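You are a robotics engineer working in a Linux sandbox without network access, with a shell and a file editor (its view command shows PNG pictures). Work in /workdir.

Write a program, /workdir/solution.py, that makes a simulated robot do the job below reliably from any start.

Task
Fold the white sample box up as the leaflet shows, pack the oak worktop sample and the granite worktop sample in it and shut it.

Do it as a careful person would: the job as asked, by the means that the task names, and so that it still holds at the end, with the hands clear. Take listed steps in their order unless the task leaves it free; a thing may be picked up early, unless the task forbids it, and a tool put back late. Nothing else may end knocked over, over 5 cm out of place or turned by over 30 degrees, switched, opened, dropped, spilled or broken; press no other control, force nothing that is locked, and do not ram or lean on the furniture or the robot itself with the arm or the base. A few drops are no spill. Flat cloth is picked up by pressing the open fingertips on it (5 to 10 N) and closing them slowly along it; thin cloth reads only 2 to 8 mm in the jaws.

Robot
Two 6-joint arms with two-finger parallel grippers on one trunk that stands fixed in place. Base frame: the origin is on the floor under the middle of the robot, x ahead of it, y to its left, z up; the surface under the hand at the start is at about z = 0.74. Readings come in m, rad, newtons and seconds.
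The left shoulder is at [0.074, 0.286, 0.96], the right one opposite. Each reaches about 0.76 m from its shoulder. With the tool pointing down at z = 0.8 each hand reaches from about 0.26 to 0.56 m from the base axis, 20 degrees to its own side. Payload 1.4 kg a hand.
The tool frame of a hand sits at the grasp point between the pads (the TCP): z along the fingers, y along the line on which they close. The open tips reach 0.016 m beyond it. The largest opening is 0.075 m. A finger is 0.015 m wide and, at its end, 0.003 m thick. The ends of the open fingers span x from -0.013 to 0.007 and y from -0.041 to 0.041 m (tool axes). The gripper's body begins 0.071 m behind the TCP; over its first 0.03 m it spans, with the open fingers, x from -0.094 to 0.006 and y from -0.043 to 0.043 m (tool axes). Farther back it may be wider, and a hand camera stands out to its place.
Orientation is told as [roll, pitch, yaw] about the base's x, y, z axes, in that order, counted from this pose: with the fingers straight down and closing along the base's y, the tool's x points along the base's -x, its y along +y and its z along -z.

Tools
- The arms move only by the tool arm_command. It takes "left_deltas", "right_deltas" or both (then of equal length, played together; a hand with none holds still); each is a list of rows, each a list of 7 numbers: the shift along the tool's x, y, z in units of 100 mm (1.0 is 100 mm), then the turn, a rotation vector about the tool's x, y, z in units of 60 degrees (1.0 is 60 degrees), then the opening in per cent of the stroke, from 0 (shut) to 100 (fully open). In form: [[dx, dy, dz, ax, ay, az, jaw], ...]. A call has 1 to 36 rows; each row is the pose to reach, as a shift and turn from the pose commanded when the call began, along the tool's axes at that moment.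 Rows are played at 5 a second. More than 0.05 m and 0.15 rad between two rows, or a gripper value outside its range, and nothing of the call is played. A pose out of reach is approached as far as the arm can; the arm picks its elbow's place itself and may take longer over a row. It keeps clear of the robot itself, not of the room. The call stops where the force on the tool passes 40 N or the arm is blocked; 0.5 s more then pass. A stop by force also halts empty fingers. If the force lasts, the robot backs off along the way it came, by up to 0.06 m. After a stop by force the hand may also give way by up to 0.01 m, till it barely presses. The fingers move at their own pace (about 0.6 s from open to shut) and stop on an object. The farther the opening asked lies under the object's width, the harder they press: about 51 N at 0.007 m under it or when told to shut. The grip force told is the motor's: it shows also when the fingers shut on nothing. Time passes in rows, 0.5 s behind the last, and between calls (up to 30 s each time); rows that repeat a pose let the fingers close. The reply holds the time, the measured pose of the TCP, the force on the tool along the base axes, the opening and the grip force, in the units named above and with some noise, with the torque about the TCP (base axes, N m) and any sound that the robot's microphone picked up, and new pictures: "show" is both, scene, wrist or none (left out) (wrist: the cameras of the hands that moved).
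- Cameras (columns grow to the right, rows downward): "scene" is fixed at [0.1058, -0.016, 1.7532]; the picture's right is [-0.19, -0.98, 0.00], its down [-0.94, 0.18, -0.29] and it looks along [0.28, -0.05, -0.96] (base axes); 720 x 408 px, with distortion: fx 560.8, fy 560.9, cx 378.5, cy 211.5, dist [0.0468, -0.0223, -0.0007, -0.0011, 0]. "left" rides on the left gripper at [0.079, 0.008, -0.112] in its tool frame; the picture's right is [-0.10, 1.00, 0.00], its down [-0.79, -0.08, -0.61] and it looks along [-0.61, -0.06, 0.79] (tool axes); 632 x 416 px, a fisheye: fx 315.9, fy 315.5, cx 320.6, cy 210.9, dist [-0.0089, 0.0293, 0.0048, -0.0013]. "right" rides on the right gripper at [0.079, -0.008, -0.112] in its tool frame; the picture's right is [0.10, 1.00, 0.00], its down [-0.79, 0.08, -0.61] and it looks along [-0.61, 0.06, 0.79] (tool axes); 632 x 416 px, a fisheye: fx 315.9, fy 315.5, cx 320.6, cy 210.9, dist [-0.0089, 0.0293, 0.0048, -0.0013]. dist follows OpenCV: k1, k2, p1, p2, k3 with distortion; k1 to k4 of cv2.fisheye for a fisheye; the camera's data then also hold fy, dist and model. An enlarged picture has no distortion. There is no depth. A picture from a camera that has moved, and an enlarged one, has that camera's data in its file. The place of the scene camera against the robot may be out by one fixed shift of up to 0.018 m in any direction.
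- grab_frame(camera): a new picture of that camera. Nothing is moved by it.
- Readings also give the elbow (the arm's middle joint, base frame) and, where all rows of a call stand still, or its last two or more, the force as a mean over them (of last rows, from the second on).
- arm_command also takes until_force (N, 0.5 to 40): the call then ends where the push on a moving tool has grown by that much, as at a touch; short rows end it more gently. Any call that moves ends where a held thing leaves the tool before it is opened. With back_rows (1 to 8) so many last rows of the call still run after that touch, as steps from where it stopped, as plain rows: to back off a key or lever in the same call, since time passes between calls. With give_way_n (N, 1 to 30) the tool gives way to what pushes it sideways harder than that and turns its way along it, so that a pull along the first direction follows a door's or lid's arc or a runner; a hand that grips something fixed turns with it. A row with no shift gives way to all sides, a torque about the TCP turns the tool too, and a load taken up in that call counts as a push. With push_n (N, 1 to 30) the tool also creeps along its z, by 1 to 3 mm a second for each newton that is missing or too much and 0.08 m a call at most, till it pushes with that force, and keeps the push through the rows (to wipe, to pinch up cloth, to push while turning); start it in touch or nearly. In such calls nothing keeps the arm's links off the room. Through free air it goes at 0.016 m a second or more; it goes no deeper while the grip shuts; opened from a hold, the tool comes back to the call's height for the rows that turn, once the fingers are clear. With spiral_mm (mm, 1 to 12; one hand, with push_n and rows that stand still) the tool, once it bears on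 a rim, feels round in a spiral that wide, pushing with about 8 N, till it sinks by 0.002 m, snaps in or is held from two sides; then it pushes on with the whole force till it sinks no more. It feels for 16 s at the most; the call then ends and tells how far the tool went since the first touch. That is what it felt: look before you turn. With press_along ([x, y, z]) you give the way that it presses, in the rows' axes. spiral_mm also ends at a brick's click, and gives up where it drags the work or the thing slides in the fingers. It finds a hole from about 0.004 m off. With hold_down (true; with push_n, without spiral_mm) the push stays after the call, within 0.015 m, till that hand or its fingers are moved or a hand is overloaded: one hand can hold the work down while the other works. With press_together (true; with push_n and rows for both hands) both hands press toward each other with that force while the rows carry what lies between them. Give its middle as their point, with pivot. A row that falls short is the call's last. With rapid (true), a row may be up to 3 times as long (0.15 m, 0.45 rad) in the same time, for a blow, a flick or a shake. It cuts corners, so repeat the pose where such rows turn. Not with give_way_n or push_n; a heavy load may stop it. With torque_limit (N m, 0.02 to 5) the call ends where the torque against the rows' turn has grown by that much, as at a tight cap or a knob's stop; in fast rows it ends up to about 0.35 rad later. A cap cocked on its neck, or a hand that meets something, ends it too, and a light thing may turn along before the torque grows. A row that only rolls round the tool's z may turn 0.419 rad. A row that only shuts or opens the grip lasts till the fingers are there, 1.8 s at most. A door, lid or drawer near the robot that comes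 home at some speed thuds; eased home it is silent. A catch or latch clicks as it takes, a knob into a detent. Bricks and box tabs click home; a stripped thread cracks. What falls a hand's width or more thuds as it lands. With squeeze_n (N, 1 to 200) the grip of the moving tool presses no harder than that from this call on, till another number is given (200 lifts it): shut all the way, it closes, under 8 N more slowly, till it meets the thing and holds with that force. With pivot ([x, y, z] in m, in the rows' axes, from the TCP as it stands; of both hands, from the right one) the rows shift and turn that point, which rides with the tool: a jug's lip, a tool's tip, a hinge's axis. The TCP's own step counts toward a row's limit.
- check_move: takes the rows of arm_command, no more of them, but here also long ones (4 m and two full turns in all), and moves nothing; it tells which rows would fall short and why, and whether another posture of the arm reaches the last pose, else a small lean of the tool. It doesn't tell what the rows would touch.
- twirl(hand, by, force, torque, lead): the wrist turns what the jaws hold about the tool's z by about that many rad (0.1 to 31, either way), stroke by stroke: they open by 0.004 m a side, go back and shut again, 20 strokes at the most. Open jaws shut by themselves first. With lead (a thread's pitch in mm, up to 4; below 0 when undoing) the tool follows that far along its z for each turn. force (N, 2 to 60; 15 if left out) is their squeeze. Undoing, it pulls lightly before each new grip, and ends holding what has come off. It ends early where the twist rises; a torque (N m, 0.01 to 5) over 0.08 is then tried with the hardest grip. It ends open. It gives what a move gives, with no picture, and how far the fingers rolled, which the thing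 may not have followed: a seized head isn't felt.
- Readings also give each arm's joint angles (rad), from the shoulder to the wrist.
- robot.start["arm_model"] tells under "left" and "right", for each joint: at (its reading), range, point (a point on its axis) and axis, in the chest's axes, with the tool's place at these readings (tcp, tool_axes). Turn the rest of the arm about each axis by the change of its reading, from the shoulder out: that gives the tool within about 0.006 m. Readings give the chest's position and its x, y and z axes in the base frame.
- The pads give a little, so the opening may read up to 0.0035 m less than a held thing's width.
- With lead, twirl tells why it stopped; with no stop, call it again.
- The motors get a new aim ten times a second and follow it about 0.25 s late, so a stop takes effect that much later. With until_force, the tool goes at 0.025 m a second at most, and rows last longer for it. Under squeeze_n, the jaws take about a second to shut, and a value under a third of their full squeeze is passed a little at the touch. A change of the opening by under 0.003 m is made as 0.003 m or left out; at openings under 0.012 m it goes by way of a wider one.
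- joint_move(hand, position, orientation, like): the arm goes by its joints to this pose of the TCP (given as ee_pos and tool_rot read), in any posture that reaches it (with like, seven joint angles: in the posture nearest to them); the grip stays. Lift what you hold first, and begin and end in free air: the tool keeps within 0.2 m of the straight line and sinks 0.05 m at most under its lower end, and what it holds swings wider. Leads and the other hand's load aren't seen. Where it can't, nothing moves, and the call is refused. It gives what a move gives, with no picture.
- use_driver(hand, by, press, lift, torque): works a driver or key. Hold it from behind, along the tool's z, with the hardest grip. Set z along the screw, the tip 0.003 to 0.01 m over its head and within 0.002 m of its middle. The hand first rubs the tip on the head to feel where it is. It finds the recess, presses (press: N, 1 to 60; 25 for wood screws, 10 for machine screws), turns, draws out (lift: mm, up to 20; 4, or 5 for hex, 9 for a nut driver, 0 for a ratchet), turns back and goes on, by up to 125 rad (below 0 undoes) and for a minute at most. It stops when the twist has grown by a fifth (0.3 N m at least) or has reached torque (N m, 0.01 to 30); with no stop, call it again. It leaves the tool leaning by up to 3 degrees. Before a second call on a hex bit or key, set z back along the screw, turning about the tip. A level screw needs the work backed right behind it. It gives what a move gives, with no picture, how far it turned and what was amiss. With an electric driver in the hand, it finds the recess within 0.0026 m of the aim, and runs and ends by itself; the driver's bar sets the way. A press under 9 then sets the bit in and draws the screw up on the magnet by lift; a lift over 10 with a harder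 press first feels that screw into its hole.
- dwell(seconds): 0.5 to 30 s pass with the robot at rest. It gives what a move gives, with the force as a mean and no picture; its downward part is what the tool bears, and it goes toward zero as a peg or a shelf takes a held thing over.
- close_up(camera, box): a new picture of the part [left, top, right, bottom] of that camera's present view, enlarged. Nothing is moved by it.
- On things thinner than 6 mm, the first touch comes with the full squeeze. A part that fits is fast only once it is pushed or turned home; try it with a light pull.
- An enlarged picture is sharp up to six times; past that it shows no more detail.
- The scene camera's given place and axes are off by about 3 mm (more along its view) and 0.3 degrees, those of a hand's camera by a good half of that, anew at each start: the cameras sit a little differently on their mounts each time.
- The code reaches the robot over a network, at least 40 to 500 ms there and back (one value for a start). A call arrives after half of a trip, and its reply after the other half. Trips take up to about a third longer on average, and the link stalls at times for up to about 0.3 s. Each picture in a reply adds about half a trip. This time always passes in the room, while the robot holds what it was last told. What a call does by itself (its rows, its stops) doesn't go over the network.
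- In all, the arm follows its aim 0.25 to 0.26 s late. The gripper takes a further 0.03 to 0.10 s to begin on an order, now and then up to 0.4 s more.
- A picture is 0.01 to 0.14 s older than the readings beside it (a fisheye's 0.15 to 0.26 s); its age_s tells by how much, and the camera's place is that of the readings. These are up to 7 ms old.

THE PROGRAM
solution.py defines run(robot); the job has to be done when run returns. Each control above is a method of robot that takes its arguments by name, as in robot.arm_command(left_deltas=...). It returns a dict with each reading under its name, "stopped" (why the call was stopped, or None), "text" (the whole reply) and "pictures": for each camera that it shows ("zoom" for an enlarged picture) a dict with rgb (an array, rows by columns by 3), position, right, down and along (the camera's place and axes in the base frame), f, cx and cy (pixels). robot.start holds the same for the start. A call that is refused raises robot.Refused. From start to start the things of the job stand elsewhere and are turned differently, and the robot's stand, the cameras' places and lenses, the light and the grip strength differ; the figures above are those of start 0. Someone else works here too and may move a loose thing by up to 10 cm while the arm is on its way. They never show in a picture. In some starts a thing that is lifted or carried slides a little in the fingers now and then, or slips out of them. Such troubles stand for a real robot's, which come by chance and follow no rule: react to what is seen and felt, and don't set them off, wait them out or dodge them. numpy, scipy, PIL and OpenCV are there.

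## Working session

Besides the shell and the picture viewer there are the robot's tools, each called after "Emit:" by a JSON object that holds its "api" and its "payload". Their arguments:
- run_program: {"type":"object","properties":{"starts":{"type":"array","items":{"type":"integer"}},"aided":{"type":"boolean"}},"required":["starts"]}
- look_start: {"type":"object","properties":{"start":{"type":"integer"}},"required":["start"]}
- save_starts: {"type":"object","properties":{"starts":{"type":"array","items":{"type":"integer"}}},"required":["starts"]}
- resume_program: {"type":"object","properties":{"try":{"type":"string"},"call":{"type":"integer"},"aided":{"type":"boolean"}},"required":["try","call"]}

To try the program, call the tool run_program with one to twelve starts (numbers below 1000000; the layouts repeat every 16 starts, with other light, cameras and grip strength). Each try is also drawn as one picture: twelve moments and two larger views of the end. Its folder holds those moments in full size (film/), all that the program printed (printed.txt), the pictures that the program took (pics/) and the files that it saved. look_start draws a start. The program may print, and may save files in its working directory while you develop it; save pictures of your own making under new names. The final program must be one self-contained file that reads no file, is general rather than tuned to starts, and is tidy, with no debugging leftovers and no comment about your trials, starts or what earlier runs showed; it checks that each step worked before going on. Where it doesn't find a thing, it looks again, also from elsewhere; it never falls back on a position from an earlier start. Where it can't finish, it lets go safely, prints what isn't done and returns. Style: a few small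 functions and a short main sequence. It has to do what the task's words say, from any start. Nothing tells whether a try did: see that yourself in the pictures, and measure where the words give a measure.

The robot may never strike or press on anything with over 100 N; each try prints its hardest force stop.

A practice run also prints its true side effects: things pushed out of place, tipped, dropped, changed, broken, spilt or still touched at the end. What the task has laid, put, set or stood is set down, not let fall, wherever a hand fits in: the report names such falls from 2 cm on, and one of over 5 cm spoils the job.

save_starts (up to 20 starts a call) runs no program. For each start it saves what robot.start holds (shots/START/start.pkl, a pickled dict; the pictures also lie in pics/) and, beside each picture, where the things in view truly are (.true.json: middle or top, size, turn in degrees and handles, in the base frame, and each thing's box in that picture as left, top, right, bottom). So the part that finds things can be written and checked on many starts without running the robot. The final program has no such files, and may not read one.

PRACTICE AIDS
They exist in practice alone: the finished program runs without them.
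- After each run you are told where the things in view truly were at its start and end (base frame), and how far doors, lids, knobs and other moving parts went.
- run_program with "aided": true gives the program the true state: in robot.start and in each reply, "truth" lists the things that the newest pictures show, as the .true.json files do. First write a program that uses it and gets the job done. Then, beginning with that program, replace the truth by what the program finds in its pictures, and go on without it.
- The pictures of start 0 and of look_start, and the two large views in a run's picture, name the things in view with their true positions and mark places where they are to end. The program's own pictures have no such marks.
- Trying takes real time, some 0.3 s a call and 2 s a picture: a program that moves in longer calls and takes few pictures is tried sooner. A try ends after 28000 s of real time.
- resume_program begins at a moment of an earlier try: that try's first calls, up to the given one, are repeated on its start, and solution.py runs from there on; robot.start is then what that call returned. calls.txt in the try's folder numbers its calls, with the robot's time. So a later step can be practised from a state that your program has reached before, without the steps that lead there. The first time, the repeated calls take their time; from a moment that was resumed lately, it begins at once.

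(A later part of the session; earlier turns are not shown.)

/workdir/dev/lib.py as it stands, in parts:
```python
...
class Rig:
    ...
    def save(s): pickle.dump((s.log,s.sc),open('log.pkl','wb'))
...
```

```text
truly, at the start (base frame, m): white sample box middle [0.449, -0.16, 0.741], turned -8.0 degrees; oak worktop sample middle [0.5, 0.295, 0.75], turned 128.0 degrees; white sample box inside top [0.45, -0.159, 0.743], turned -8.0 degrees; granite worktop sample middle [0.479, -0.438, 0.75], turned 162.0 degrees; white sample box left front ear middle [0.325, -0.245, 0.741], turned to -0.0 degrees (shut 90.0, open 0.0); white sample box inner wall middle [0.426, -0.315, 0.741], turned to 0.0 degrees (shut 90.0, open 0.0); white sample box wall top middle [0.431, -0.288, 0.741], turned to -0.0 degrees (shut 90.0, open 0.0); white sample box front wall middle [0.435, -0.26, 0.741], turned to -0.0 degrees (shut 90.0, open 0.0); white sample box left side middle [0.339, -0.144, 0.741], turned to 0.0 degrees (shut 90.0, open 0.0); white sample box right front ear middle [0.544, -0.278, 0.741], turned to -0.0 degrees (shut 90.0, open 0.0); white sample box left back ear middle [0.354, -0.044, 0.741], turned to 0.0 degrees (shut 90.0, open 0.0); white sample box right side middle [0.559, -0.177, 0.741], turned to 0.0 degrees (shut 90.0, open 0.0); white sample box back wall middle [0.464, -0.06, 0.741], turned to -0.0 degrees (shut 90.0, open 0.0); short pine block middle [0.55, 0.68, 0.91], turned -5.0 degrees; white sample box right back ear middle [0.574, -0.077, 0.741], turned to 0.0 degrees (shut 90.0, open 0.0); white sample box lid flap middle [0.492, 0.125, 0.741], turned to 0.0 degrees (shut 90.0, open 0.0)
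truly, at the end (base frame, m): white sample box inside top [0.402, -0.032, 0.743], turned 3.0 degrees; white sample box wall top middle [0.406, -0.107, 0.791], turned to 89.8 degrees (shut 90.0, open 0.0); white sample box front wall middle [0.406, -0.11, 0.766], turned to 89.4 degrees (shut 90.0, open 0.0); white sample box inner wall middle [0.406, -0.103, 0.766], turned to 89.3 degrees (shut 90.0, open 0.0); white sample box lid flap middle [0.405, -0.098, 0.764], turned to 84.8 degrees (shut 90.0, open 0.0); white sample box left side middle [0.316, -0.038, 0.766], turned to 89.7 degrees (shut 90.0, open 0.0); white sample box left lid wing middle [0.32, -0.033, 0.768], turned to 89.0 degrees (shut 90.0, open 0.0); white sample box back wall middle [0.398, 0.044, 0.766], turned to 87.7 degrees (shut 90.0, open 0.0); white sample box lid middle [0.402, -0.026, 0.787], turned to 94.9 degrees (shut 90.0, open 0.0); short pine block middle [0.55, 0.68, 0.91], turned -5.0 degrees; white sample box right side middle [0.489, -0.029, 0.766], turned to 89.7 degrees (shut 90.0, open 0.0)
truly, parts that move: white sample box left front ear turns from 90 (shut) to 0 (open) degrees: -0 at the start, -20.7 to 160.3 on the way, 89.6 at the end; white sample box inner wall turns from 90 (shut) to 0 (open) degrees: 0 at the start, 0 to 109.1 on the way, 89.3 at the end; white sample box wall top turns from 90 (shut) to 0 (open) degrees: -0 at the start, -0 to 98.1 on the way, 89.8 at the end; white sample box front wall turns from 90 (shut) to 0 (open) degrees: -0 at the start, -0 to 90.5 on the way, 89.4 at the end; white sample box left side turns from 90 (shut) to 0 (open) degrees: 0 at the start, 0 to 142.4 on the way, 89.7 at the end; white sample box right front ear turns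 from 90 (shut) to 0 (open) degrees: -0 at the start, -14.6 to 158 on the way, 89.6 at the end; white sample box left back ear turns from 90 (shut) to 0 (open) degrees: 0 at the start, -20.8 to 161.1 on the way, 89.4 at the end; white sample box right side turns from 90 (shut) to 0 (open) degrees: 0 at the start, 0 to 141.1 on the way, 89.7 at the end
move the oak sample aside: the sample is not in the fingers; looking again
The box is folded, packed and shut.

start 180: the program ran to its end; ended at 1652 s after 478 calls; force stops 0; side effects: none; picture: runs/173_start180/film.png
truly, at the start (base frame, m): white sample box middle [0.323, -0.006, 0.741], turned 24.0 degrees; oak worktop sample middle [0.346, 0.401, 0.75], turned -22.0 degrees; white sample box inside top [0.323, -0.004, 0.743], turned 24.0 degrees; granite worktop sample middle [0.312, -0.41, 0.75], turned 91.0 degrees; white sample box right lid wing middle [0.333, 0.218, 0.741], turned to 0.0 degrees (shut 90.0, open 0.0); white sample box right back ear middle [0.383, 0.132, 0.741], turned to 0.0 degrees (shut 90.0, open 0.0); white sample box lid middle [0.242, 0.174, 0.741], turned to -0.0 degrees (shut 90.0, open 0.0); white sample box back wall middle [0.282, 0.086, 0.741], turned to -0.0 degrees (shut 90.0, open 0.0); white sample box left front ear middle [0.264, -0.145, 0.741], turned to -0.0 degrees (shut 90.0, open 0.0); white sample box wall top middle [0.376, -0.124, 0.741], turned to -0.0 degrees (shut 90.0, open 0.0); white sample box front wall middle [0.365, -0.098, 0.741], turned to -0.0 degrees (shut 90.0, open 0.0); white sample box lid flap middle [0.205, 0.257, 0.741], turned to 0.0 degrees (shut 90.0, open 0.0); white sample box inner wall middle [0.388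, -0.149, 0.741], turned to -0.0 degrees (shut 90.0, open 0.0); white sample box right side middle [0.425, 0.04, 0.741], turned to 0.0 degrees (shut 90.0, open 0.0); white sample box left side middle [0.222, -0.052, 0.741], turned to 0.0 degrees (shut 90.0, open 0.0); white sample box left lid wing middle [0.149, 0.135, 0.741], turned to 0.0 degrees (shut 90.0, open 0.0)
truly, at the end (base frame, m): white sample box wall top middle [0.373, -0.112, 0.791], turned to 89.1 degrees (shut 90.0, open 0.0); white sample box front wall middle [0.373, -0.115, 0.766], turned to 89.4 degrees (shut 90.0, open 0.0); white sample box inner wall middle [0.372, -0.108, 0.766], turned to 90.1 degrees (shut 90.0, open 0.0); white sample box left side middle [0.281, -0.045, 0.766], turned to 89.7 degrees (shut 90.0, open 0.0); white sample box left lid wing middle [0.285, -0.04, 0.768], turned to 88.5 degrees (shut 90.0, open 0.0); white sample box lid middle [0.367, -0.032, 0.787], turned to 95.0 degrees (shut 90.0, open 0.0); white sample box back wall middle [0.362, 0.039, 0.766], turned to 87.6 degrees (shut 90.0, open 0.0); white sample box right side middle [0.454, -0.032, 0.766], turned to 89.7 degrees (shut 90.0, open 0.0)
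truly, parts that move: white sample box right lid wing turns from 90 (shut) to 0 (open) degrees: 0 at the start, 0 to 90.1 on the way, 89.3 at the end; white sample box right back ear turns from 90 (shut) to 0 (open) degrees: 0 at the start, -12.2 to 159.9 on the way, 89.5 at the end; white sample box lid turns from 90 (shut) to 0 (open) degrees: -0 at the start, -1.6 to 95 on the way, 95 at the end; white sample box back wall turns from 90 (shut) to 0 (open) degrees: -0 at the start, -1.8 to 90.5 on the way, 87.6 at the end; white sample box left front ear turns from 90 (shut) to 0 (open) degrees: -0 at the start, -17.9 to 160.3 on the way, 89.6 at the end; white sample box wall top turns from 90 (shut) to 0 (open) degrees: -0 at the start, -0 to 97.4 on the way, 89.1 at the end; white sample box front wall turns from 90 (shut) to 0 (open) degrees: -0 at the start, -0 to 90.7 on the way, 89.4 at the end; white sample box lid flap turns from 90 (shut) to 0 (open) degrees: 0 at the start, 0 to 130.8 on the way, 84.6 at the end
The box is folded, packed and shut.

start 182: the program ran to its end; ended at 1915 s after 550 calls; force stops 0; side effects: none; picture: runs/173_start182/film.png
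truly, at the start (base frame, m): white sample box middle [0.435, -0.169, 0.741], turned -9.0 degrees; oak worktop sample middle [0.495, 0.31, 0.75], turned -86.0 degrees; white sample box inside top [0.435, -0.167, 0.743], turned -9.0 degrees; granite worktop sample middle [0.557, -0.493, 0.75], turned 20.0 degrees; short pine block middle [0.55, 0.68, 0.91], turned -5.0 degrees; white sample box inner wall middle [0.409, -0.323, 0.741], turned to 0.0 degrees (shut 90.0, open 0.0); white sample box left front ear middle [0.309, -0.252, 0.741], turned to -0.0 degrees (shut 90.0, open 0.0); white sample box lid flap middle [0.481, 0.116, 0.741], turned to 0.0 degrees (shut 90.0, open 0.0); white sample box wall top middle [0.414, -0.296, 0.741], turned to -0.0 degrees (shut 90.0, open 0.0); white sample box left lid wing middle [0.367, 0.045, 0.741], turned to 0.0 degrees (shut 90.0, open 0.0); white sample box front wall middle [0.418, -0.269, 0.741], turned to -0.0 degrees (shut 90.0, open 0.0)
truly, at the end (base frame, m): white sample box inside top [0.405, -0.037, 0.743], turned 3.0 degrees; white sample box wall top middle [0.408, -0.113, 0.791], turned to 90.4 degrees (shut 90.0, open 0.0); white sample box front wall middle [0.408, -0.116, 0.766], turned to 89.4 degrees (shut 90.0, open 0.0); white sample box inner wall middle [0.408, -0.109, 0.766], turned to 88.7 degrees (shut 90.0, open 0.0); white sample box lid flap middle [0.408, -0.104, 0.764], turned to 84.9 degrees (shut 90.0, open 0.0); white sample box left side middle [0.318, -0.043, 0.766], turned to 89.7 degrees (shut 90.0, open 0.0); white sample box left lid wing middle [0.322, -0.038, 0.768], turned to 87.9 degrees (shut 90.0, open 0.0); white sample box lid middle [0.404, -0.032, 0.787],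 turned to 94.8 degrees (shut 90.0, open 0.0); white sample box back wall middle [0.401, 0.038, 0.766], turned to 87.7 degrees (shut 90.0, open 0.0); short pine block middle [0.55, 0.68, 0.91], turned -5.0 degrees; white sample box right side middle [0.491, -0.035, 0.766], turned to 89.7 degrees (shut 90.0, open 0.0)
truly, parts that move: white sample box inner wall turns from 90 (shut) to 0 (open) degrees: 0 at the start, 0 to 112.1 on the way, 88.7 at the end; white sample box left front ear turns from 90 (shut) to 0 (open) degrees: -0 at the start, -30.7 to 160.7 on the way, 89.6 at the end; white sample box lid flap turns from 90 (shut) to 0 (open) degrees: 0 at the start, 0 to 125.3 on the way, 84.9 at the end; white sample box wall top turns from 90 (shut) to 0 (open) degrees: -0 at the start, -0.1 to 98.2 on the way, 90.4 at the end; white sample box left lid wing turns from 90 (shut) to 0 (open) degrees: 0 at the start, 0 to 92.4 on the way, 87.9 at the end; white sample box front wall turns from 90 (shut) to 0 (open) degrees: -0 at the start, -0 to 90.6 on the way, 89.4 at the end; white sample box left side turns from 90 (shut) to 0 (open) degrees: 0 at the start, 0 to 144.4 on the way, 89.7 at the end; white sample box right front ear turns from 90 (shut) to 0 (open) degrees: -0 at the start, -13.3 to 156 on the way, 89.6 at the end
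The box is folded, packed and shut.

start 184: the program ran to its end; ended at 1517 s after 452 calls; force stops 0; side effects: none; picture: runs/173_start184/film.png
truly, at the start (base frame, m): white sample box middle [0.435, -0.031, 0.741], turned 4.0 degrees; oak worktop sample middle [0.518, 0.355, 0.75], turned 154.0 degrees; white sample box inside top [0.435, -0.03, 0.743], turned 4.0 degrees; granite worktop sample middle [0.533, -0.407, 0.75], turned 36.0 degrees; short pine block middle [0.55, 0.73, 0.91], turned -5.0 degrees; white sample box lid flap middle [0.415, 0.257, 0.741], turned to 0.0 degrees (shut 90.0, open 0.0); white sample box left lid wing middle [0.321, 0.162, 0.741], turned to 0.0 degrees (shut 90.0, open 0.0); white sample box lid middle [0.421, 0.165, 0.741], turned to 0.0 degrees (shut 90.0, open 0.0); white sample box left front ear middle [0.331, -0.141, 0.741], turned to -0.0 degrees (shut 90.0, open 0.0); white sample box inner wall middle [0.446, -0.188, 0.741], turned to 0.0 degrees (shut 90.0, open 0.0); caliper slider middle [0.522, 0.894, 0.888], slid to 0.06 (shut 0.0, open 0.105); white sample box right lid wing middle [0.521, 0.176, 0.741], turned to 0.0 degrees (shut 90.0, open 0.0); white sample box wall top middle [0.444, -0.16, 0.741], turned to -0.0 degrees (shut 90.0, open 0.0)
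truly, at the end (base frame, m): white sample box wall top middle [0.398, -0.108, 0.79], turned to 92.9 degrees (shut 90.0, open 0.0); white sample box front wall middle [0.399, -0.111, 0.766], turned to 89.4 degrees (shut 90.0, open 0.0); white sample box inner wall middle [0.398, -0.104, 0.766], turned to 86.3 degrees (shut 90.0, open 0.0); white sample box left side middle [0.308, -0.04, 0.766], turned to 89.8 degrees (shut 90.0, open 0.0); white sample box back wall middle [0.39, 0.043, 0.766], turned to 87.6 degrees (shut 90.0, open 0.0); white sample box lid middle [0.394, -0.028, 0.787], turned to 95.1 degrees (shut 90.0, open 0.0); white sample box right side middle [0.481, -0.03, 0.766], turned to 89.7 degrees (shut 90.0, open 0.0)
truly, parts that move: white sample box lid flap turns from 90 (shut) to 0 (open) degrees: 0 at the start, 0 to 103.9 on the way, 84.6 at the end; white sample box left lid wing turns from 90 (shut) to 0 (open) degrees: 0 at the start, 0 to 91.8 on the way, 87.9 at the end; white sample box lid turns from 90 (shut) to 0 (open) degrees: 0 at the start, -0.7 to 95.1 on the way, 95.1 at the end; white sample box left front ear turns from 90 (shut) to 0 (open) degrees: -0 at the start, -22.9 to 160.1 on the way, 89.6 at the end; white sample box inner wall turns from 90 (shut) to 0 (open) degrees: 0 at the start, 0 to 108.3 on the way, 86.3 at the end; caliper slider slides from 0 (shut) to 105 (open) mm: 60 at the start, 60 to 60 on the way, 60 at the end; white sample box right lid wing turns from 90 (shut) to 0 (open) degrees: 0 at the start, 0 to 88.3 on the way, 87.9 at the end; white sample box wall top turns from 90 (shut) to 0 (open) degrees: -0 at the start, -0 to 98.1 on the way, 92.9 at the end
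The box is folded, packed and shut.

start 185: the program ran to its end; ended at 1866 s after 540 calls; force stops 0; side effects: none; picture: runs/173_start185/film.png
truly, at the start (base frame, m): white sample box middle [0.452, -0.148, 0.741], turned -2.0 degrees; oak worktop sample middle [0.483, 0.27, 0.75], turned 48.0 degrees; white sample box inside top [0.452, -0.147, 0.743], turned -2.0 degrees; granite worktop sample middle [0.45, -0.548, 0.75], turned -160.0 degrees; white sample box left front ear middle [0.338, -0.248, 0.741], turned to -0.0 degrees (shut 90.0, open 0.0); white sample box left side middle [0.341, -0.145, 0.741], turned to 0.0 degrees (shut 90.0, open 0.0); white sample box front wall middle [0.449, -0.25, 0.741], turned to -0.0 degrees (shut 90.0, open 0.0); white sample box wall top middle [0.448, -0.277, 0.741], turned to -0.0 degrees (shut 90.0, open 0.0); white sample box inner wall middle [0.448, -0.305, 0.741], turned to 0.0 degrees (shut 90.0, open 0.0); white sample box left back ear middle [0.344, -0.045, 0.741], turned to 0.0 degrees (shut 90.0, open 0.0); short pine block middle [0.6, 0.68, 0.91], turned -5.0 degrees; white sample box back wall middle [0.455, -0.047, 0.741], turned to -0.0 degrees (shut 90.0, open 0.0); white sample box right front ear middle [0.56, -0.254, 0.741], turned to -0.0 degrees (shut 90.0, open 0.0); white sample box right side middle [0.563, -0.151, 0.741], turned to 0.0 degrees (shut 90.0, open 0.0); white sample box lid flap middle [0.46, 0.14, 0.741], turned to 0.0 degrees (shut 90.0, open 0.0); white sample box left lid wing middle [0.357, 0.055, 0.741], turned to 0.0 degrees (shut 90.0, open 0.0)
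truly, at the end (base frame, m): white sample box inside top [0.394, -0.03, 0.743], turned 5.0 degrees; white sample box wall top middle [0.401, -0.105, 0.79], turned to 90.7 degrees (shut 90.0, open 0.0); white sample box front wall middle [0.401, -0.109, 0.766], turned to 89.4 degrees (shut 90.0, open 0.0); white sample box inner wall middle [0.401, -0.101, 0.766], turned to 88.5 degrees (shut 90.0, open 0.0); white sample box left side middle [0.308, -0.04, 0.766], turned to 89.7 degrees (shut 90.0, open 0.0); white sample box left lid wing middle [0.312, -0.035, 0.768], turned to 90.8 degrees (shut 90.0, open 0.0); white sample box back wall middle [0.387, 0.045, 0.766], turned to 87.6 degrees (shut 90.0, open 0.0); white sample box lid middle [0.393, -0.025, 0.787], turned to 95.0 degrees (shut 90.0, open 0.0); white sample box right side middle [0.48, -0.024, 0.766], turned to 89.7 degrees (shut 90.0, open 0.0)
truly, parts that move: white sample box left front ear turns from 90 (shut) to 0 (open) degrees: -0 at the start, -23.5 to 160.6 on the way, 89.6 at the end; white sample box left side turns from 90 (shut) to 0 (open) degrees: 0 at the start, 0 to 142.5 on the way, 89.7 at the end; white sample box front wall turns from 90 (shut) to 0 (open) degrees: -0 at the start, -0 to 90.6 on the way, 89.4 at the end; white sample box wall top turns from 90 (shut) to 0 (open) degrees: -0 at the start, -0.1 to 98.1 on the way, 90.7 at the end; white sample box inner wall turns from 90 (shut) to 0 (open) degrees: 0 at the start, 0 to 111.6 on the way, 88.5 at the end; white sample box left back ear turns from 90 (shut) to 0 (open) degrees: 0 at the start, -23.8 to 160.4 on the way, 89.5 at the end; white sample box back wall turns from 90 (shut) to 0 (open) degrees: -0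 at the start, -0.9 to 90.5 on the way, 87.6 at the end; white sample box right front ear turns from 90 (shut) to 0 (open) degrees: -0 at the start, -16 to 158.1 on the way, 89.6 at the end
The box is folded, packed and shut.

start 186: the program ran to its end; ended at 1458 s after 452 calls; force stops 1, the hardest at 40 N; side effects: none; picture: runs/173_start186/film.png
truly, at the start (base frame, m): white sample box middle [0.489, -0.177, 0.741], turned -5.0 degrees; oak worktop sample middle [0.524, 0.298, 0.75], turned -67.0 degrees; white sample box inside top [0.489, -0.175, 0.743], turned -5.0 degrees; granite worktop sample middle [0.505, -0.484, 0.75], turned 158.0 degrees; short pine block middle [0.55, 0.68, 0.91], turned -5.0 degrees; white sample box left front ear middle [0.369, -0.269, 0.741], turned to -0.0 degrees (shut 90.0, open 0.0); white sample box lid flap middle [0.514, 0.111, 0.741], turned to 0.0 degrees (shut 90.0, open 0.0); white sample box inner wall middle [0.475, -0.333, 0.741], turned to 0.0 degrees (shut 90.0, open 0.0); white sample box left lid wing middle [0.406, 0.031, 0.741], turned to 0.0 degrees (shut 90.0, open 0.0); white sample box wall top middle [0.478, -0.306, 0.741], turned to -0.0 degrees (shut 90.0, open 0.0)
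truly, at the end (base frame, m): white sample box inside top [0.39, -0.034, 0.743], turned 6.0 degrees; white sample box wall top middle [0.399, -0.109, 0.791], turned to 90.3 degrees (shut 90.0, open 0.0); white sample box front wall middle [0.399, -0.112, 0.766], turned to 89.4 degrees (shut 90.0, open 0.0); white sample box inner wall middle [0.398, -0.105, 0.766], turned to 88.9 degrees (shut 90.0, open 0.0); white sample box left side middle [0.304, -0.045, 0.766], turned to 89.7 degrees (shut 90.0, open 0.0); white sample box left lid wing middle [0.309, -0.04, 0.768], turned to 90.8 degrees (shut 90.0, open 0.0); white sample box back wall middle [0.382, 0.041, 0.766], turned to 87.9 degrees (shut 90.0, open 0.0); white sample box lid middle [0.39, -0.029, 0.787], turned to 94.7 degrees (shut 90.0, open 0.0); short pine block middle [0.55, 0.68, 0.91], turned -5.0 degrees; white sample box right side middle [0.477, -0.027, 0.766], turned to 89.7 degrees (shut 90.0, open 0.0)
truly, parts that move: white sample box left front ear turns from 90 (shut) to 0 (open) degrees: -0 at the start, -20.5 to 160.7 on the way, 89.6 at the end; white sample box lid flap turns from 90 (shut) to 0 (open) degrees: 0 at the start, 0 to 124.3 on the way, 85 at the end; white sample box inner wall turns from 90 (shut) to 0 (open) degrees: 0 at the start, 0 to 110 on the way, 88.9 at the end; white sample box left lid wing turns from 90 (shut) to 0 (open) degrees: 0 at the start, 0 to 92.6 on the way, 90.8 at the end; white sample box wall top turns from 90 (shut) to 0 (open) degrees: -0 at the start, -0 to 98.1 on the way, 90.3 at the end; white sample box left side turns from 90 (shut) to 0 (open) degrees: 0 at the start, 0 to 142 on the way, 89.7 at the end; white sample box front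 wall turns from 90 (shut) to 0 (open) degrees: -0 at the start, -0 to 90.6 on the way, 89.4 at the end; white sample box left back ear turns from 90 (shut) to 0 (open) degrees: 0 at the start, -20.7 to 160.8 on the way, 89.4 at the end
fold the far wing up: stopped in row 5 (left hand): the force on the tool passed its limit at 40 N (the readings are from after the stop); the commanded pose is now the measured one; looking again
The box is folded, packed and shut.

start 188: the program ran to its end; ended at 1834 s after 530 calls; force stops 1, the hardest at 40 N; side effects: none; picture: runs/173_start188/film.png
truly, at the start (base frame, m): white sample box middle [0.372, -0.007, 0.741], turned 157.0 degrees; oak worktop sample middle [0.372, 0.215, 0.75], turned -11.0 degrees; white sample box inside top [0.371, -0.009, 0.743], turned 157.0 degrees; granite worktop sample middle [0.293, -0.443, 0.75], turned 84.0 degrees; white sample box right side middle [0.269, 0.035, 0.741], turned to 0.0 degrees (shut 90.0, open 0.0); white sample box right front ear middle [0.309, 0.13, 0.741], turned to -0.0 degrees (shut 90.0, open 0.0); white sample box right back ear middle [0.231, -0.058, 0.741], turned to 0.0 degrees (shut 90.0, open 0.0); white sample box front wall middle [0.411, 0.086, 0.741], turned to -0.0 degrees (shut 90.0, open 0.0); white sample box wall top middle [0.422, 0.112, 0.741], turned to -0.0 degrees (shut 90.0, open 0.0); white sample box inner wall middle [0.432, 0.137, 0.741], turned to 0.0 degrees (shut 90.0, open 0.0); white sample box back wall middle [0.333, -0.101, 0.741], turned to -0.0 degrees (shut 90.0, open 0.0); white sample box lid middle [0.296, -0.19, 0.741], turned to 0.0 degrees (shut 90.0, open 0.0); white sample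 box right lid wing middle [0.202, -0.154, 0.741], turned to 0.0 degrees (shut 90.0, open 0.0); white sample box left lid wing middle [0.388, -0.231, 0.741], turned to 0.0 degrees (shut 90.0, open 0.0); white sample box lid flap middle [0.261, -0.274, 0.741], turned to 0.0 degrees (shut 90.0, open 0.0); white sample box left back ear middle [0.436, -0.143, 0.741], turned to 0.0 degrees (shut 90.0, open 0.0)
truly, at the end (base frame, m): white sample box wall top middle [0.386, 0.107, 0.791], turned to 89.5 degrees (shut 90.0, open 0.0); white sample box front wall middle [0.386, 0.11, 0.766], turned to 89.4 degrees (shut 90.0, open 0.0); white sample box inner wall middle [0.386, 0.103, 0.766], turned to 89.7 degrees (shut 90.0, open 0.0); white sample box lid flap middle [0.385, 0.099, 0.764], turned to 84.6 degrees (shut 90.0, open 0.0); white sample box right side middle [0.292, 0.044, 0.766], turned to 89.7 degrees (shut 90.0, open 0.0); white sample box right lid wing middle [0.295, 0.038, 0.768], turned to 87.9 degrees (shut 90.0, open 0.0); short pine block middle [0.5, 0.68, 0.91], turned -5.0 degrees; white sample box lid middle [0.377, 0.027, 0.787], turned to 95.1 degrees (shut 90.0, open 0.0); white sample box back wall middle [0.369, -0.043, 0.766], turned to 87.6 degrees (shut 90.0, open 0.0); white sample box left side middle [0.464, 0.024, 0.766], turned to 89.7 degrees (shut 90.0, open 0.0); leaflet middle [0.647, -0.157, 0.873], turned -95.0 degrees
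truly, parts that move: white sample box right side turns from 90 (shut) to 0 (open) degrees: 0 at the start, 0 to 142.2 on the way, 89.7 at the end; white sample box right front ear turns from 90 (shut) to 0 (open) degrees: -0 at the start, -20.1 to 160.4 on the way, 89.6 at the end; white sample box right back ear turns from 90 (shut) to 0 (open) degrees: 0 at the start, -20.3 to 159.6 on the way, 89.5 at the end; white sample box front wall turns from 90 (shut) to 0 (open) degrees: -0 at the start, -0.1 to 90.5 on the way, 89.4 at the end; white sample box wall top turns from 90 (shut) to 0 (open) degrees: -0 at the start, -0.2 to 98.1 on the way, 89.5 at the end; white sample box inner wall turns from 90 (shut) to 0 (open) degrees: 0 at the start, -0.1 to 108 on the way, 89.7 at the end; white sample box back wall turns from 90 (shut) to 0 (open) degrees: -0 at the start, -1.6 to 90.5 on the way, 87.6 at the end; white sample box lid turns from 90 (shut) to 0 (open) degrees: 0 at the start, -0.7 to 95.1 on the way, 95.1 at the end
fold the far side up: stopped in row 18 (right hand): the force on the tool passed its limit at 40 N (the readings are from after the stop); the commanded pose is now the measured one; looking again
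The box is folded, packed and shut.

start 189: the program ran to its end; ended at 1841 s after 540 calls; force stops 1, the hardest at 40 N; side effects: none; picture: runs/173_start189/film.png
truly, at the start (base frame, m): white sample box middle [0.334, -0.074, 0.741], turned 2.0 degrees; oak worktop sample middle [0.442, 0.379, 0.75], turned 140.0 degrees; white sample box inside top [0.334, -0.072, 0.743], turned 2.0 degrees; granite worktop sample middle [0.476, -0.39, 0.75], turned 40.0 degrees; white sample box front wall middle [0.338, -0.175, 0.741], turned to -0.0 degrees (shut 90.0, open 0.0); white sample box wall top middle [0.339, -0.203, 0.741], turned to -0.0 degrees (shut 90.0, open 0.0); white sample box left front ear middle [0.227, -0.181, 0.741], turned to -0.0 degrees (shut 90.0, open 0.0); white sample box inner wall middle [0.34, -0.23, 0.741], turned to 0.0 degrees (shut 90.0, open 0.0); short pine block middle [0.45, 0.73, 0.91], turned -5.0 degrees; white sample box left side middle [0.223, -0.078, 0.741], turned to 0.0 degrees (shut 90.0, open 0.0); white sample box right front ear middle [0.449, -0.172, 0.741], turned to -0.0 degrees (shut 90.0, open 0.0); white sample box right side middle [0.445, -0.069, 0.741], turned to 0.0 degrees (shut 90.0, open 0.0); white sample box back wall middle [0.33, 0.027, 0.741], turned to -0.0 degrees (shut 90.0, open 0.0); white sample box left back ear middle [0.219, 0.022, 0.741], turned to 0.0 degrees (shut 90.0, open 0.0); white sample box right back ear middle [0.441, 0.031, 0.741], turned to 0.0 degrees (shut 90.0, open 0.0); white sample box lid flap middle [0.322, 0.215, 0.741], turned to 0.0 degrees (shut 90.0, open 0.0)
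truly, at the end (base frame, m): white sample box inside top [0.35, -0.035, 0.743], turned 4.0 degrees; white sample box wall top middle [0.355, -0.11, 0.791], turned to 89.9 degrees (shut 90.0, open 0.0); white sample box front wall middle [0.355, -0.114, 0.766], turned to 89.4 degrees (shut 90.0, open 0.0); white sample box inner wall middle [0.355, -0.107, 0.766], turned to 89.2 degrees (shut 90.0, open 0.0); white sample box lid flap middle [0.354, -0.102, 0.764], turned to 84.9 degrees (shut 90.0, open 0.0); white sample box left side middle [0.263, -0.043, 0.766], turned to 89.7 degrees (shut 90.0, open 0.0); white sample box left lid wing middle [0.267, -0.038, 0.769], turned to 88.2 degrees (shut 90.0, open 0.0); white sample box lid middle [0.349, -0.03, 0.787], turned to 94.8 degrees (shut 90.0, open 0.0); white sample box back wall middle [0.345, 0.04, 0.766], turned to 87.6 degrees (shut 90.0, open 0.0); white sample box right side middle [0.436, -0.031, 0.766], turned to 89.7 degrees (shut 90.0, open 0.0); short pine block middle [0.45, 0.73, 0.91], turned -5.0 degrees
truly, parts that move: white sample box front wall turns from 90 (shut) to 0 (open) degrees: -0 at the start, -0 to 90.5 on the way, 89.4 at the end; white sample box wall top turns from 90 (shut) to 0 (open) degrees: -0 at the start, -0 to 98.1 on the way, 89.9 at the end; white sample box left front ear turns from 90 (shut) to 0 (open) degrees: -0 at the start, -17.4 to 159.8 on the way, 89.6 at the end; white sample box inner wall turns from 90 (shut) to 0 (open) degrees: 0 at the start, 0 to 109.7 on the way, 89.2 at the end; white sample box left side turns from 90 (shut) to 0 (open) degrees: 0 at the start, 0 to 141.6 on the way, 89.7 at the end; white sample box right front ear turns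 from 90 (shut) to 0 (open) degrees: -0 at the start, -14.1 to 156.1 on the way, 89.6 at the end; white sample box right side turns from 90 (shut) to 0 (open) degrees: 0 at the start, 0 to 140.8 on the way, 89.7 at the end; white sample box back wall turns from 90 (shut) to 0 (open) degrees: -0 at the start, -2.5 to 90.5 on the way, 87.6 at the end
move the granite sample aside: the sample is not in the fingers; looking again
raise the back wall: stopped in row 2 (left hand): the arm was blocked; the commanded pose is now the measured one; looking again
The box is folded, packed and shut.

start 191: the program ran to its end; ended at 1534 s after 495 calls; force stops 1, the hardest at 40 N; side effects: none; picture: runs/173_start191/film.png
truly, at the start (base frame, m): white sample box middle [0.437, -0.079, 0.741], turned 35.0 degrees; oak worktop sample middle [0.639, 0.2, 0.75], turned 90.0 degrees; white sample box inside top [0.436, -0.077, 0.743], turned 35.0 degrees; granite worktop sample middle [0.379, -0.385, 0.75], turned -175.0 degrees; white sample box left side middle [0.346, -0.142, 0.741], turned to 0.0 degrees (shut 90.0, open 0.0); white sample box left front ear middle [0.405, -0.226, 0.741], turned to -0.0 degrees (shut 90.0, open 0.0); white sample box left back ear middle [0.289, -0.059, 0.741], turned to 0.0 degrees (shut 90.0, open 0.0); white sample box front wall middle [0.495, -0.162, 0.741], turned to -0.0 degrees (shut 90.0, open 0.0); white sample box wall top middle [0.511, -0.185, 0.741], turned to -0.0 degrees (shut 90.0, open 0.0); white sample box inner wall middle [0.527, -0.207, 0.741], turned to -0.0 degrees (shut 90.0, open 0.0); white sample box back wall middle [0.379, 0.004, 0.741], turned to -0.0 degrees (shut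 90.0, open 0.0); white sample box left lid wing middle [0.24, 0.028, 0.741], turned to 0.0 degrees (shut 90.0, open 0.0); white sample box lid flap middle [0.272, 0.158, 0.741], turned to 0.0 degrees (shut 90.0, open 0.0); white sample box right side middle [0.528, -0.015, 0.741], turned to 0.0 degrees (shut 90.0, open 0.0); white sample box right front ear middle [0.587, -0.099, 0.741], turned to -0.0 degrees (shut 90.0, open 0.0); short pine block middle [0.55, 0.68, 0.91], turned -5.0 degrees
truly, at the end (base frame, m): white sample box inside top [0.403, -0.028, 0.743], turned 5.0 degrees; white sample box wall top middle [0.409, -0.103, 0.79], turned to 92.0 degrees (shut 90.0, open 0.0); white sample box front wall middle [0.41, -0.106, 0.766], turned to 89.4 degrees (shut 90.0, open 0.0); white sample box inner wall middle [0.409, -0.099, 0.766], turned to 87.2 degrees (shut 90.0, open 0.0); white sample box left side middle [0.316, -0.038, 0.766], turned to 89.7 degrees (shut 90.0, open 0.0); white sample box left lid wing middle [0.32, -0.033, 0.768], turned to 88.9 degrees (shut 90.0, open 0.0); white sample box left back ear middle [0.337, 0.038, 0.766], turned to 89.4 degrees (shut 90.0, open 0.0); white sample box back wall middle [0.396, 0.047, 0.766], turned to 87.7 degrees (shut 90.0, open 0.0); white sample box lid middle [0.402, -0.023, 0.787], turned to 94.9 degrees (shut 90.0, open 0.0); short pine block middle [0.55, 0.68, 0.91], turned -5.0 degrees; white sample box right side middle [0.489, -0.022, 0.766], turned to 89.7 degrees (shut 90.0, open 0.0)
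truly, parts that move: white sample box left side turns from 90 (shut) to 0 (open) degrees: 0 at the start, 0 to 142.1 on the way, 89.7 at the end; white sample box left front ear turns from 90 (shut) to 0 (open) degrees: -0 at the start, -19.6 to 160.2 on the way, 89.6 at the end; white sample box left back ear turns from 90 (shut) to 0 (open) degrees: 0 at the start, -19.8 to 160.3 on the way, 89.4 at the end; white sample box front wall turns from 90 (shut) to 0 (open) degrees: -0 at the start, -0 to 90.6 on the way, 89.4 at the end; white sample box wall top turns from 90 (shut) to 0 (open) degrees: -0 at the start, -0 to 98.2 on the way, 92 at the end; white sample box inner wall turns from 90 (shut) to 0 (open) degrees: -0 at the start, -0 to 110 on the way, 87.2 at the end; white sample box back wall turns from 90 (shut) to 0 (open) degrees: -0 at the start, -2.1 to 90.5 on the way, 87.7 at the end; white sample box left lid wing turns from 90 (shut) to 0 (open) degrees: 0 at the start, 0 to 90.7 on the way, 88.9 at the end
pack the granite sample: the sample is not in the fingers; looking again
The box is folded, packed and shut.
```

```bash
cd /workdir && cat src/[a-z]_*.py | cmp - solution.py && echo same && cp solution.py dev/good_173.py && wc -l solution.py && python -m py_compile solution.py && grep -n -i -E "truth|pickle|open\(|start [0-9]|trial" solution.py | head; ls runs | grep '^173' ; ls runs/173_start189
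```

```text
same
2203 solution.py
408:    trials = np.array(list(itertools.product(range(-8, 9), repeat=3)))
409:    index = np.clip(np.round(2 * (trials @ moves - offsets[0])), 0, len(offsets) - 1).astype(int)
410:    score = shown[np.arange(len(shown)), index].sum(1) - 0.03 * (trials ** 2).sum(1)
411:    return trials[score.argmax()] @ steps
444:        trial = apply(x)
445:        return np.concatenate([((view.project(trial.carry(e.panels, e.points)) - e.pixels) * e.normals).sum(1)
464:        trials = [box.folded({name: angle}) for angle in np.arange(ranges[name][0], ranges[name][1] + 1, 2.0)]
465:        box = max(trials, key=lambda trial: evidence(trial, views))
173_start176
173_start177
173_start178
173_start179
173_start180
173_start182
173_start184
173_start185
173_start186
173_start188
173_start189
173_start191
calls.txt
film
film.png
pics
printed.txt
solution.py
```

View /workdir/runs/173_start189/film.png

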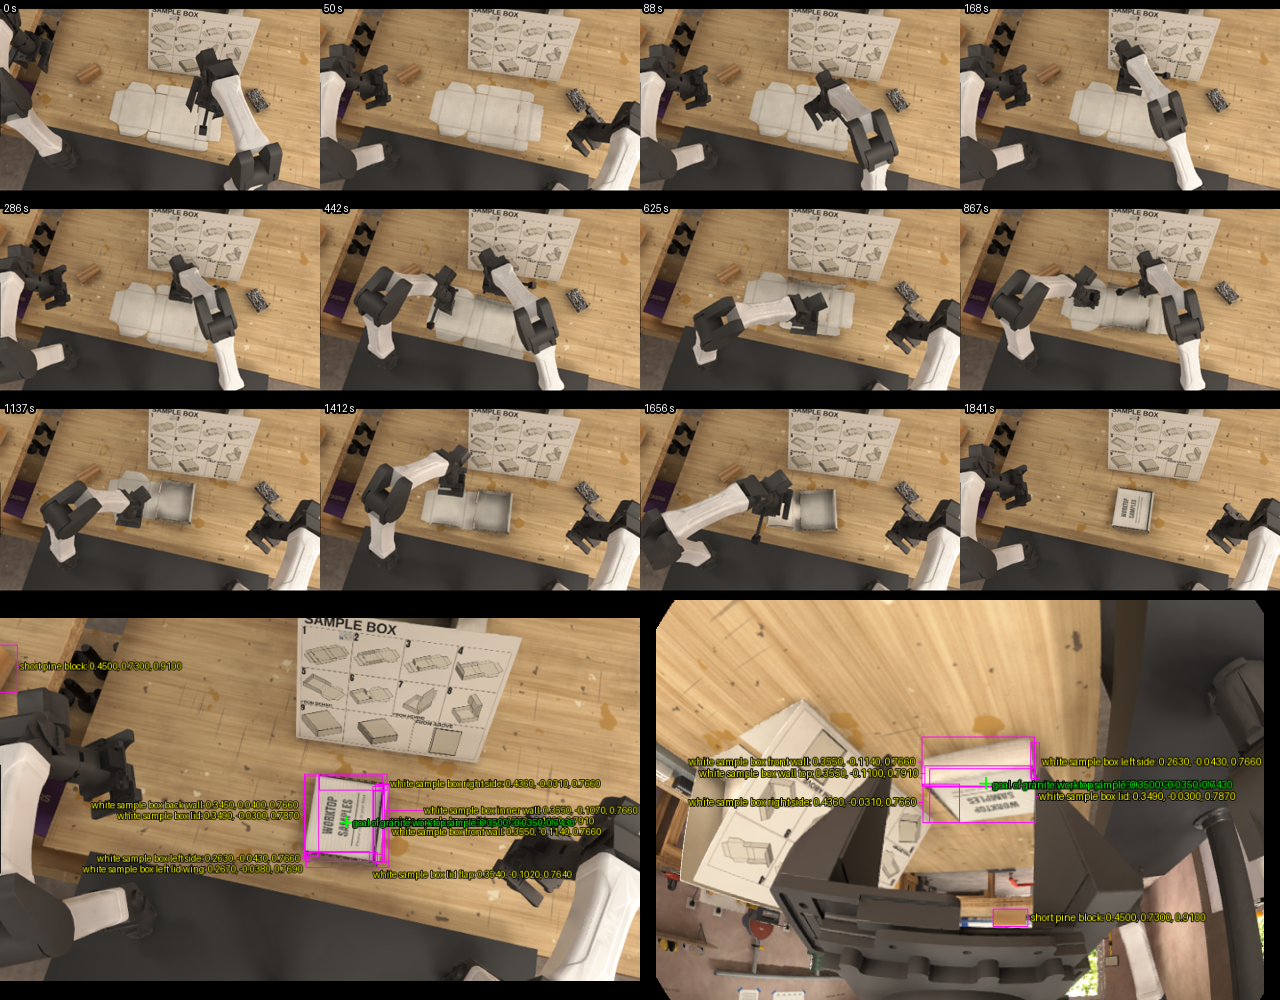

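```bash
cd /workdir && for d in runs/173_start*; do cmp -s $d/solution.py solution.py && s=same || s=DIFF; echo "$d $s :: $(tail -n 1 $d/printed.txt)"; done; python - <<'E'
from PIL import Image, ImageDraw
import glob
ds=sorted(glob.glob('/workdir/runs/173_start*'))
W,H=426,260
sheet=Image.new('RGB',(W*4,H*3))
for i,d in enumerate(ds):
    im=Image.open(d+'/film.png').convert('RGB').crop((960,400,1280,595)).resize((W,H),Image.LANCZOS)
    ImageDraw.Draw(im).text((200,2),d.split('_')[-1],fill='yellow')
    sheet.paste(im,((i%4)*W,(i//4)*H))
sheet.save('/workdir/dev/ends_173.png')
E
```

```text
runs/173_start176 same :: The box is folded, packed and shut.
runs/173_start177 same :: The box is folded, packed and shut.
runs/173_start178 same :: The box is folded, packed and shut.
runs/173_start179 same :: The box is folded, packed and shut.
runs/173_start180 same :: The box is folded, packed and shut.
runs/173_start182 same :: The box is folded, packed and shut.
runs/173_start184 same :: The box is folded, packed and shut.
runs/173_start185 same :: The box is folded, packed and shut.
runs/173_start186 same :: The box is folded, packed and shut.
runs/173_start188 same :: The box is folded, packed and shut.
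runs/173_start189 same :: The box is folded, packed and shut.
runs/173_start191 same :: The box is folded, packed and shut.
```

View /workdir/dev/ends_173.png

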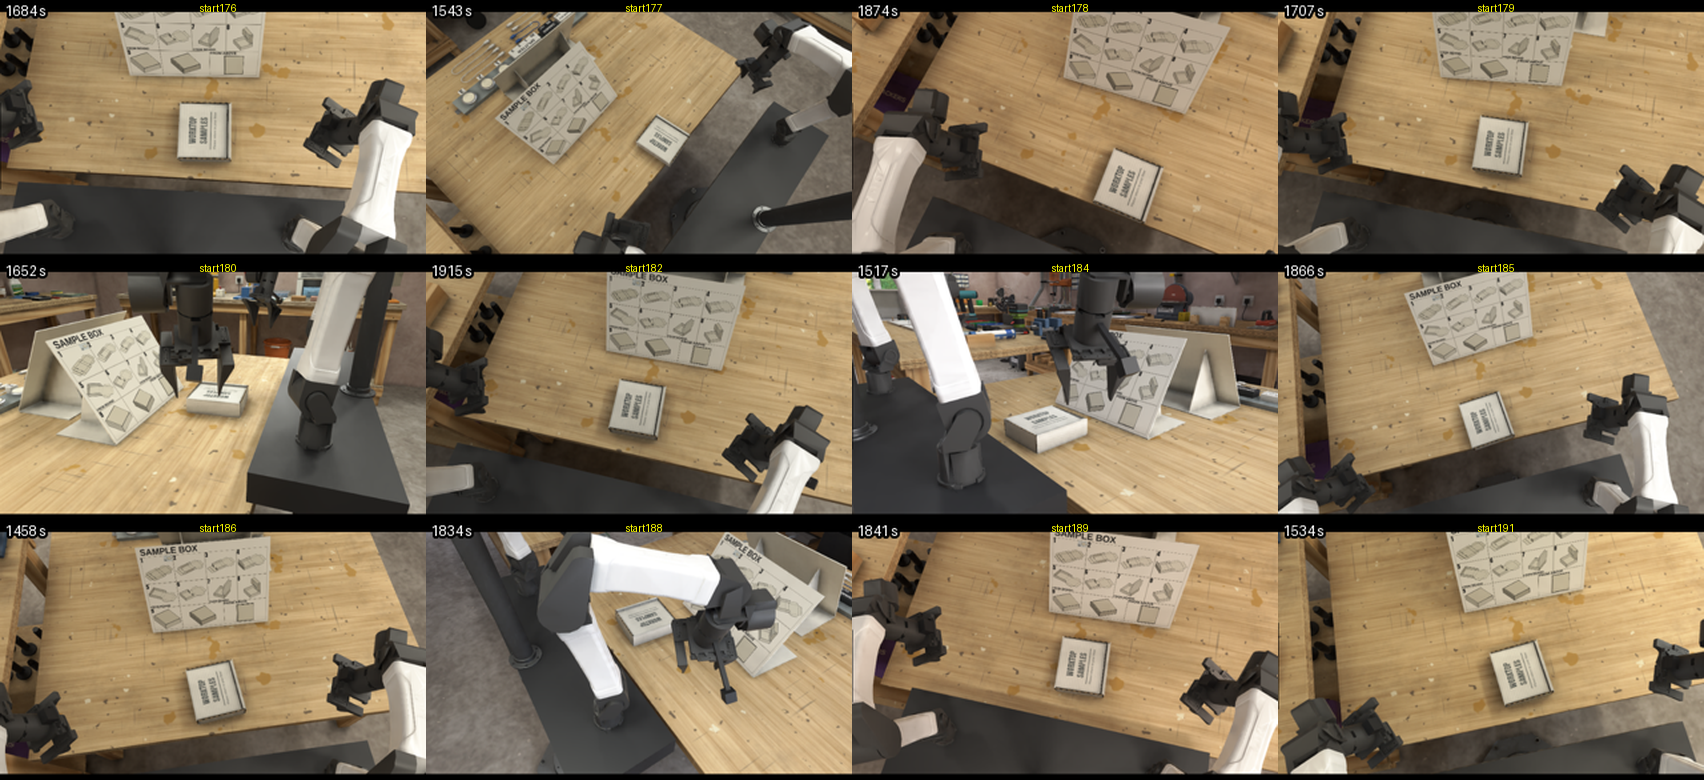

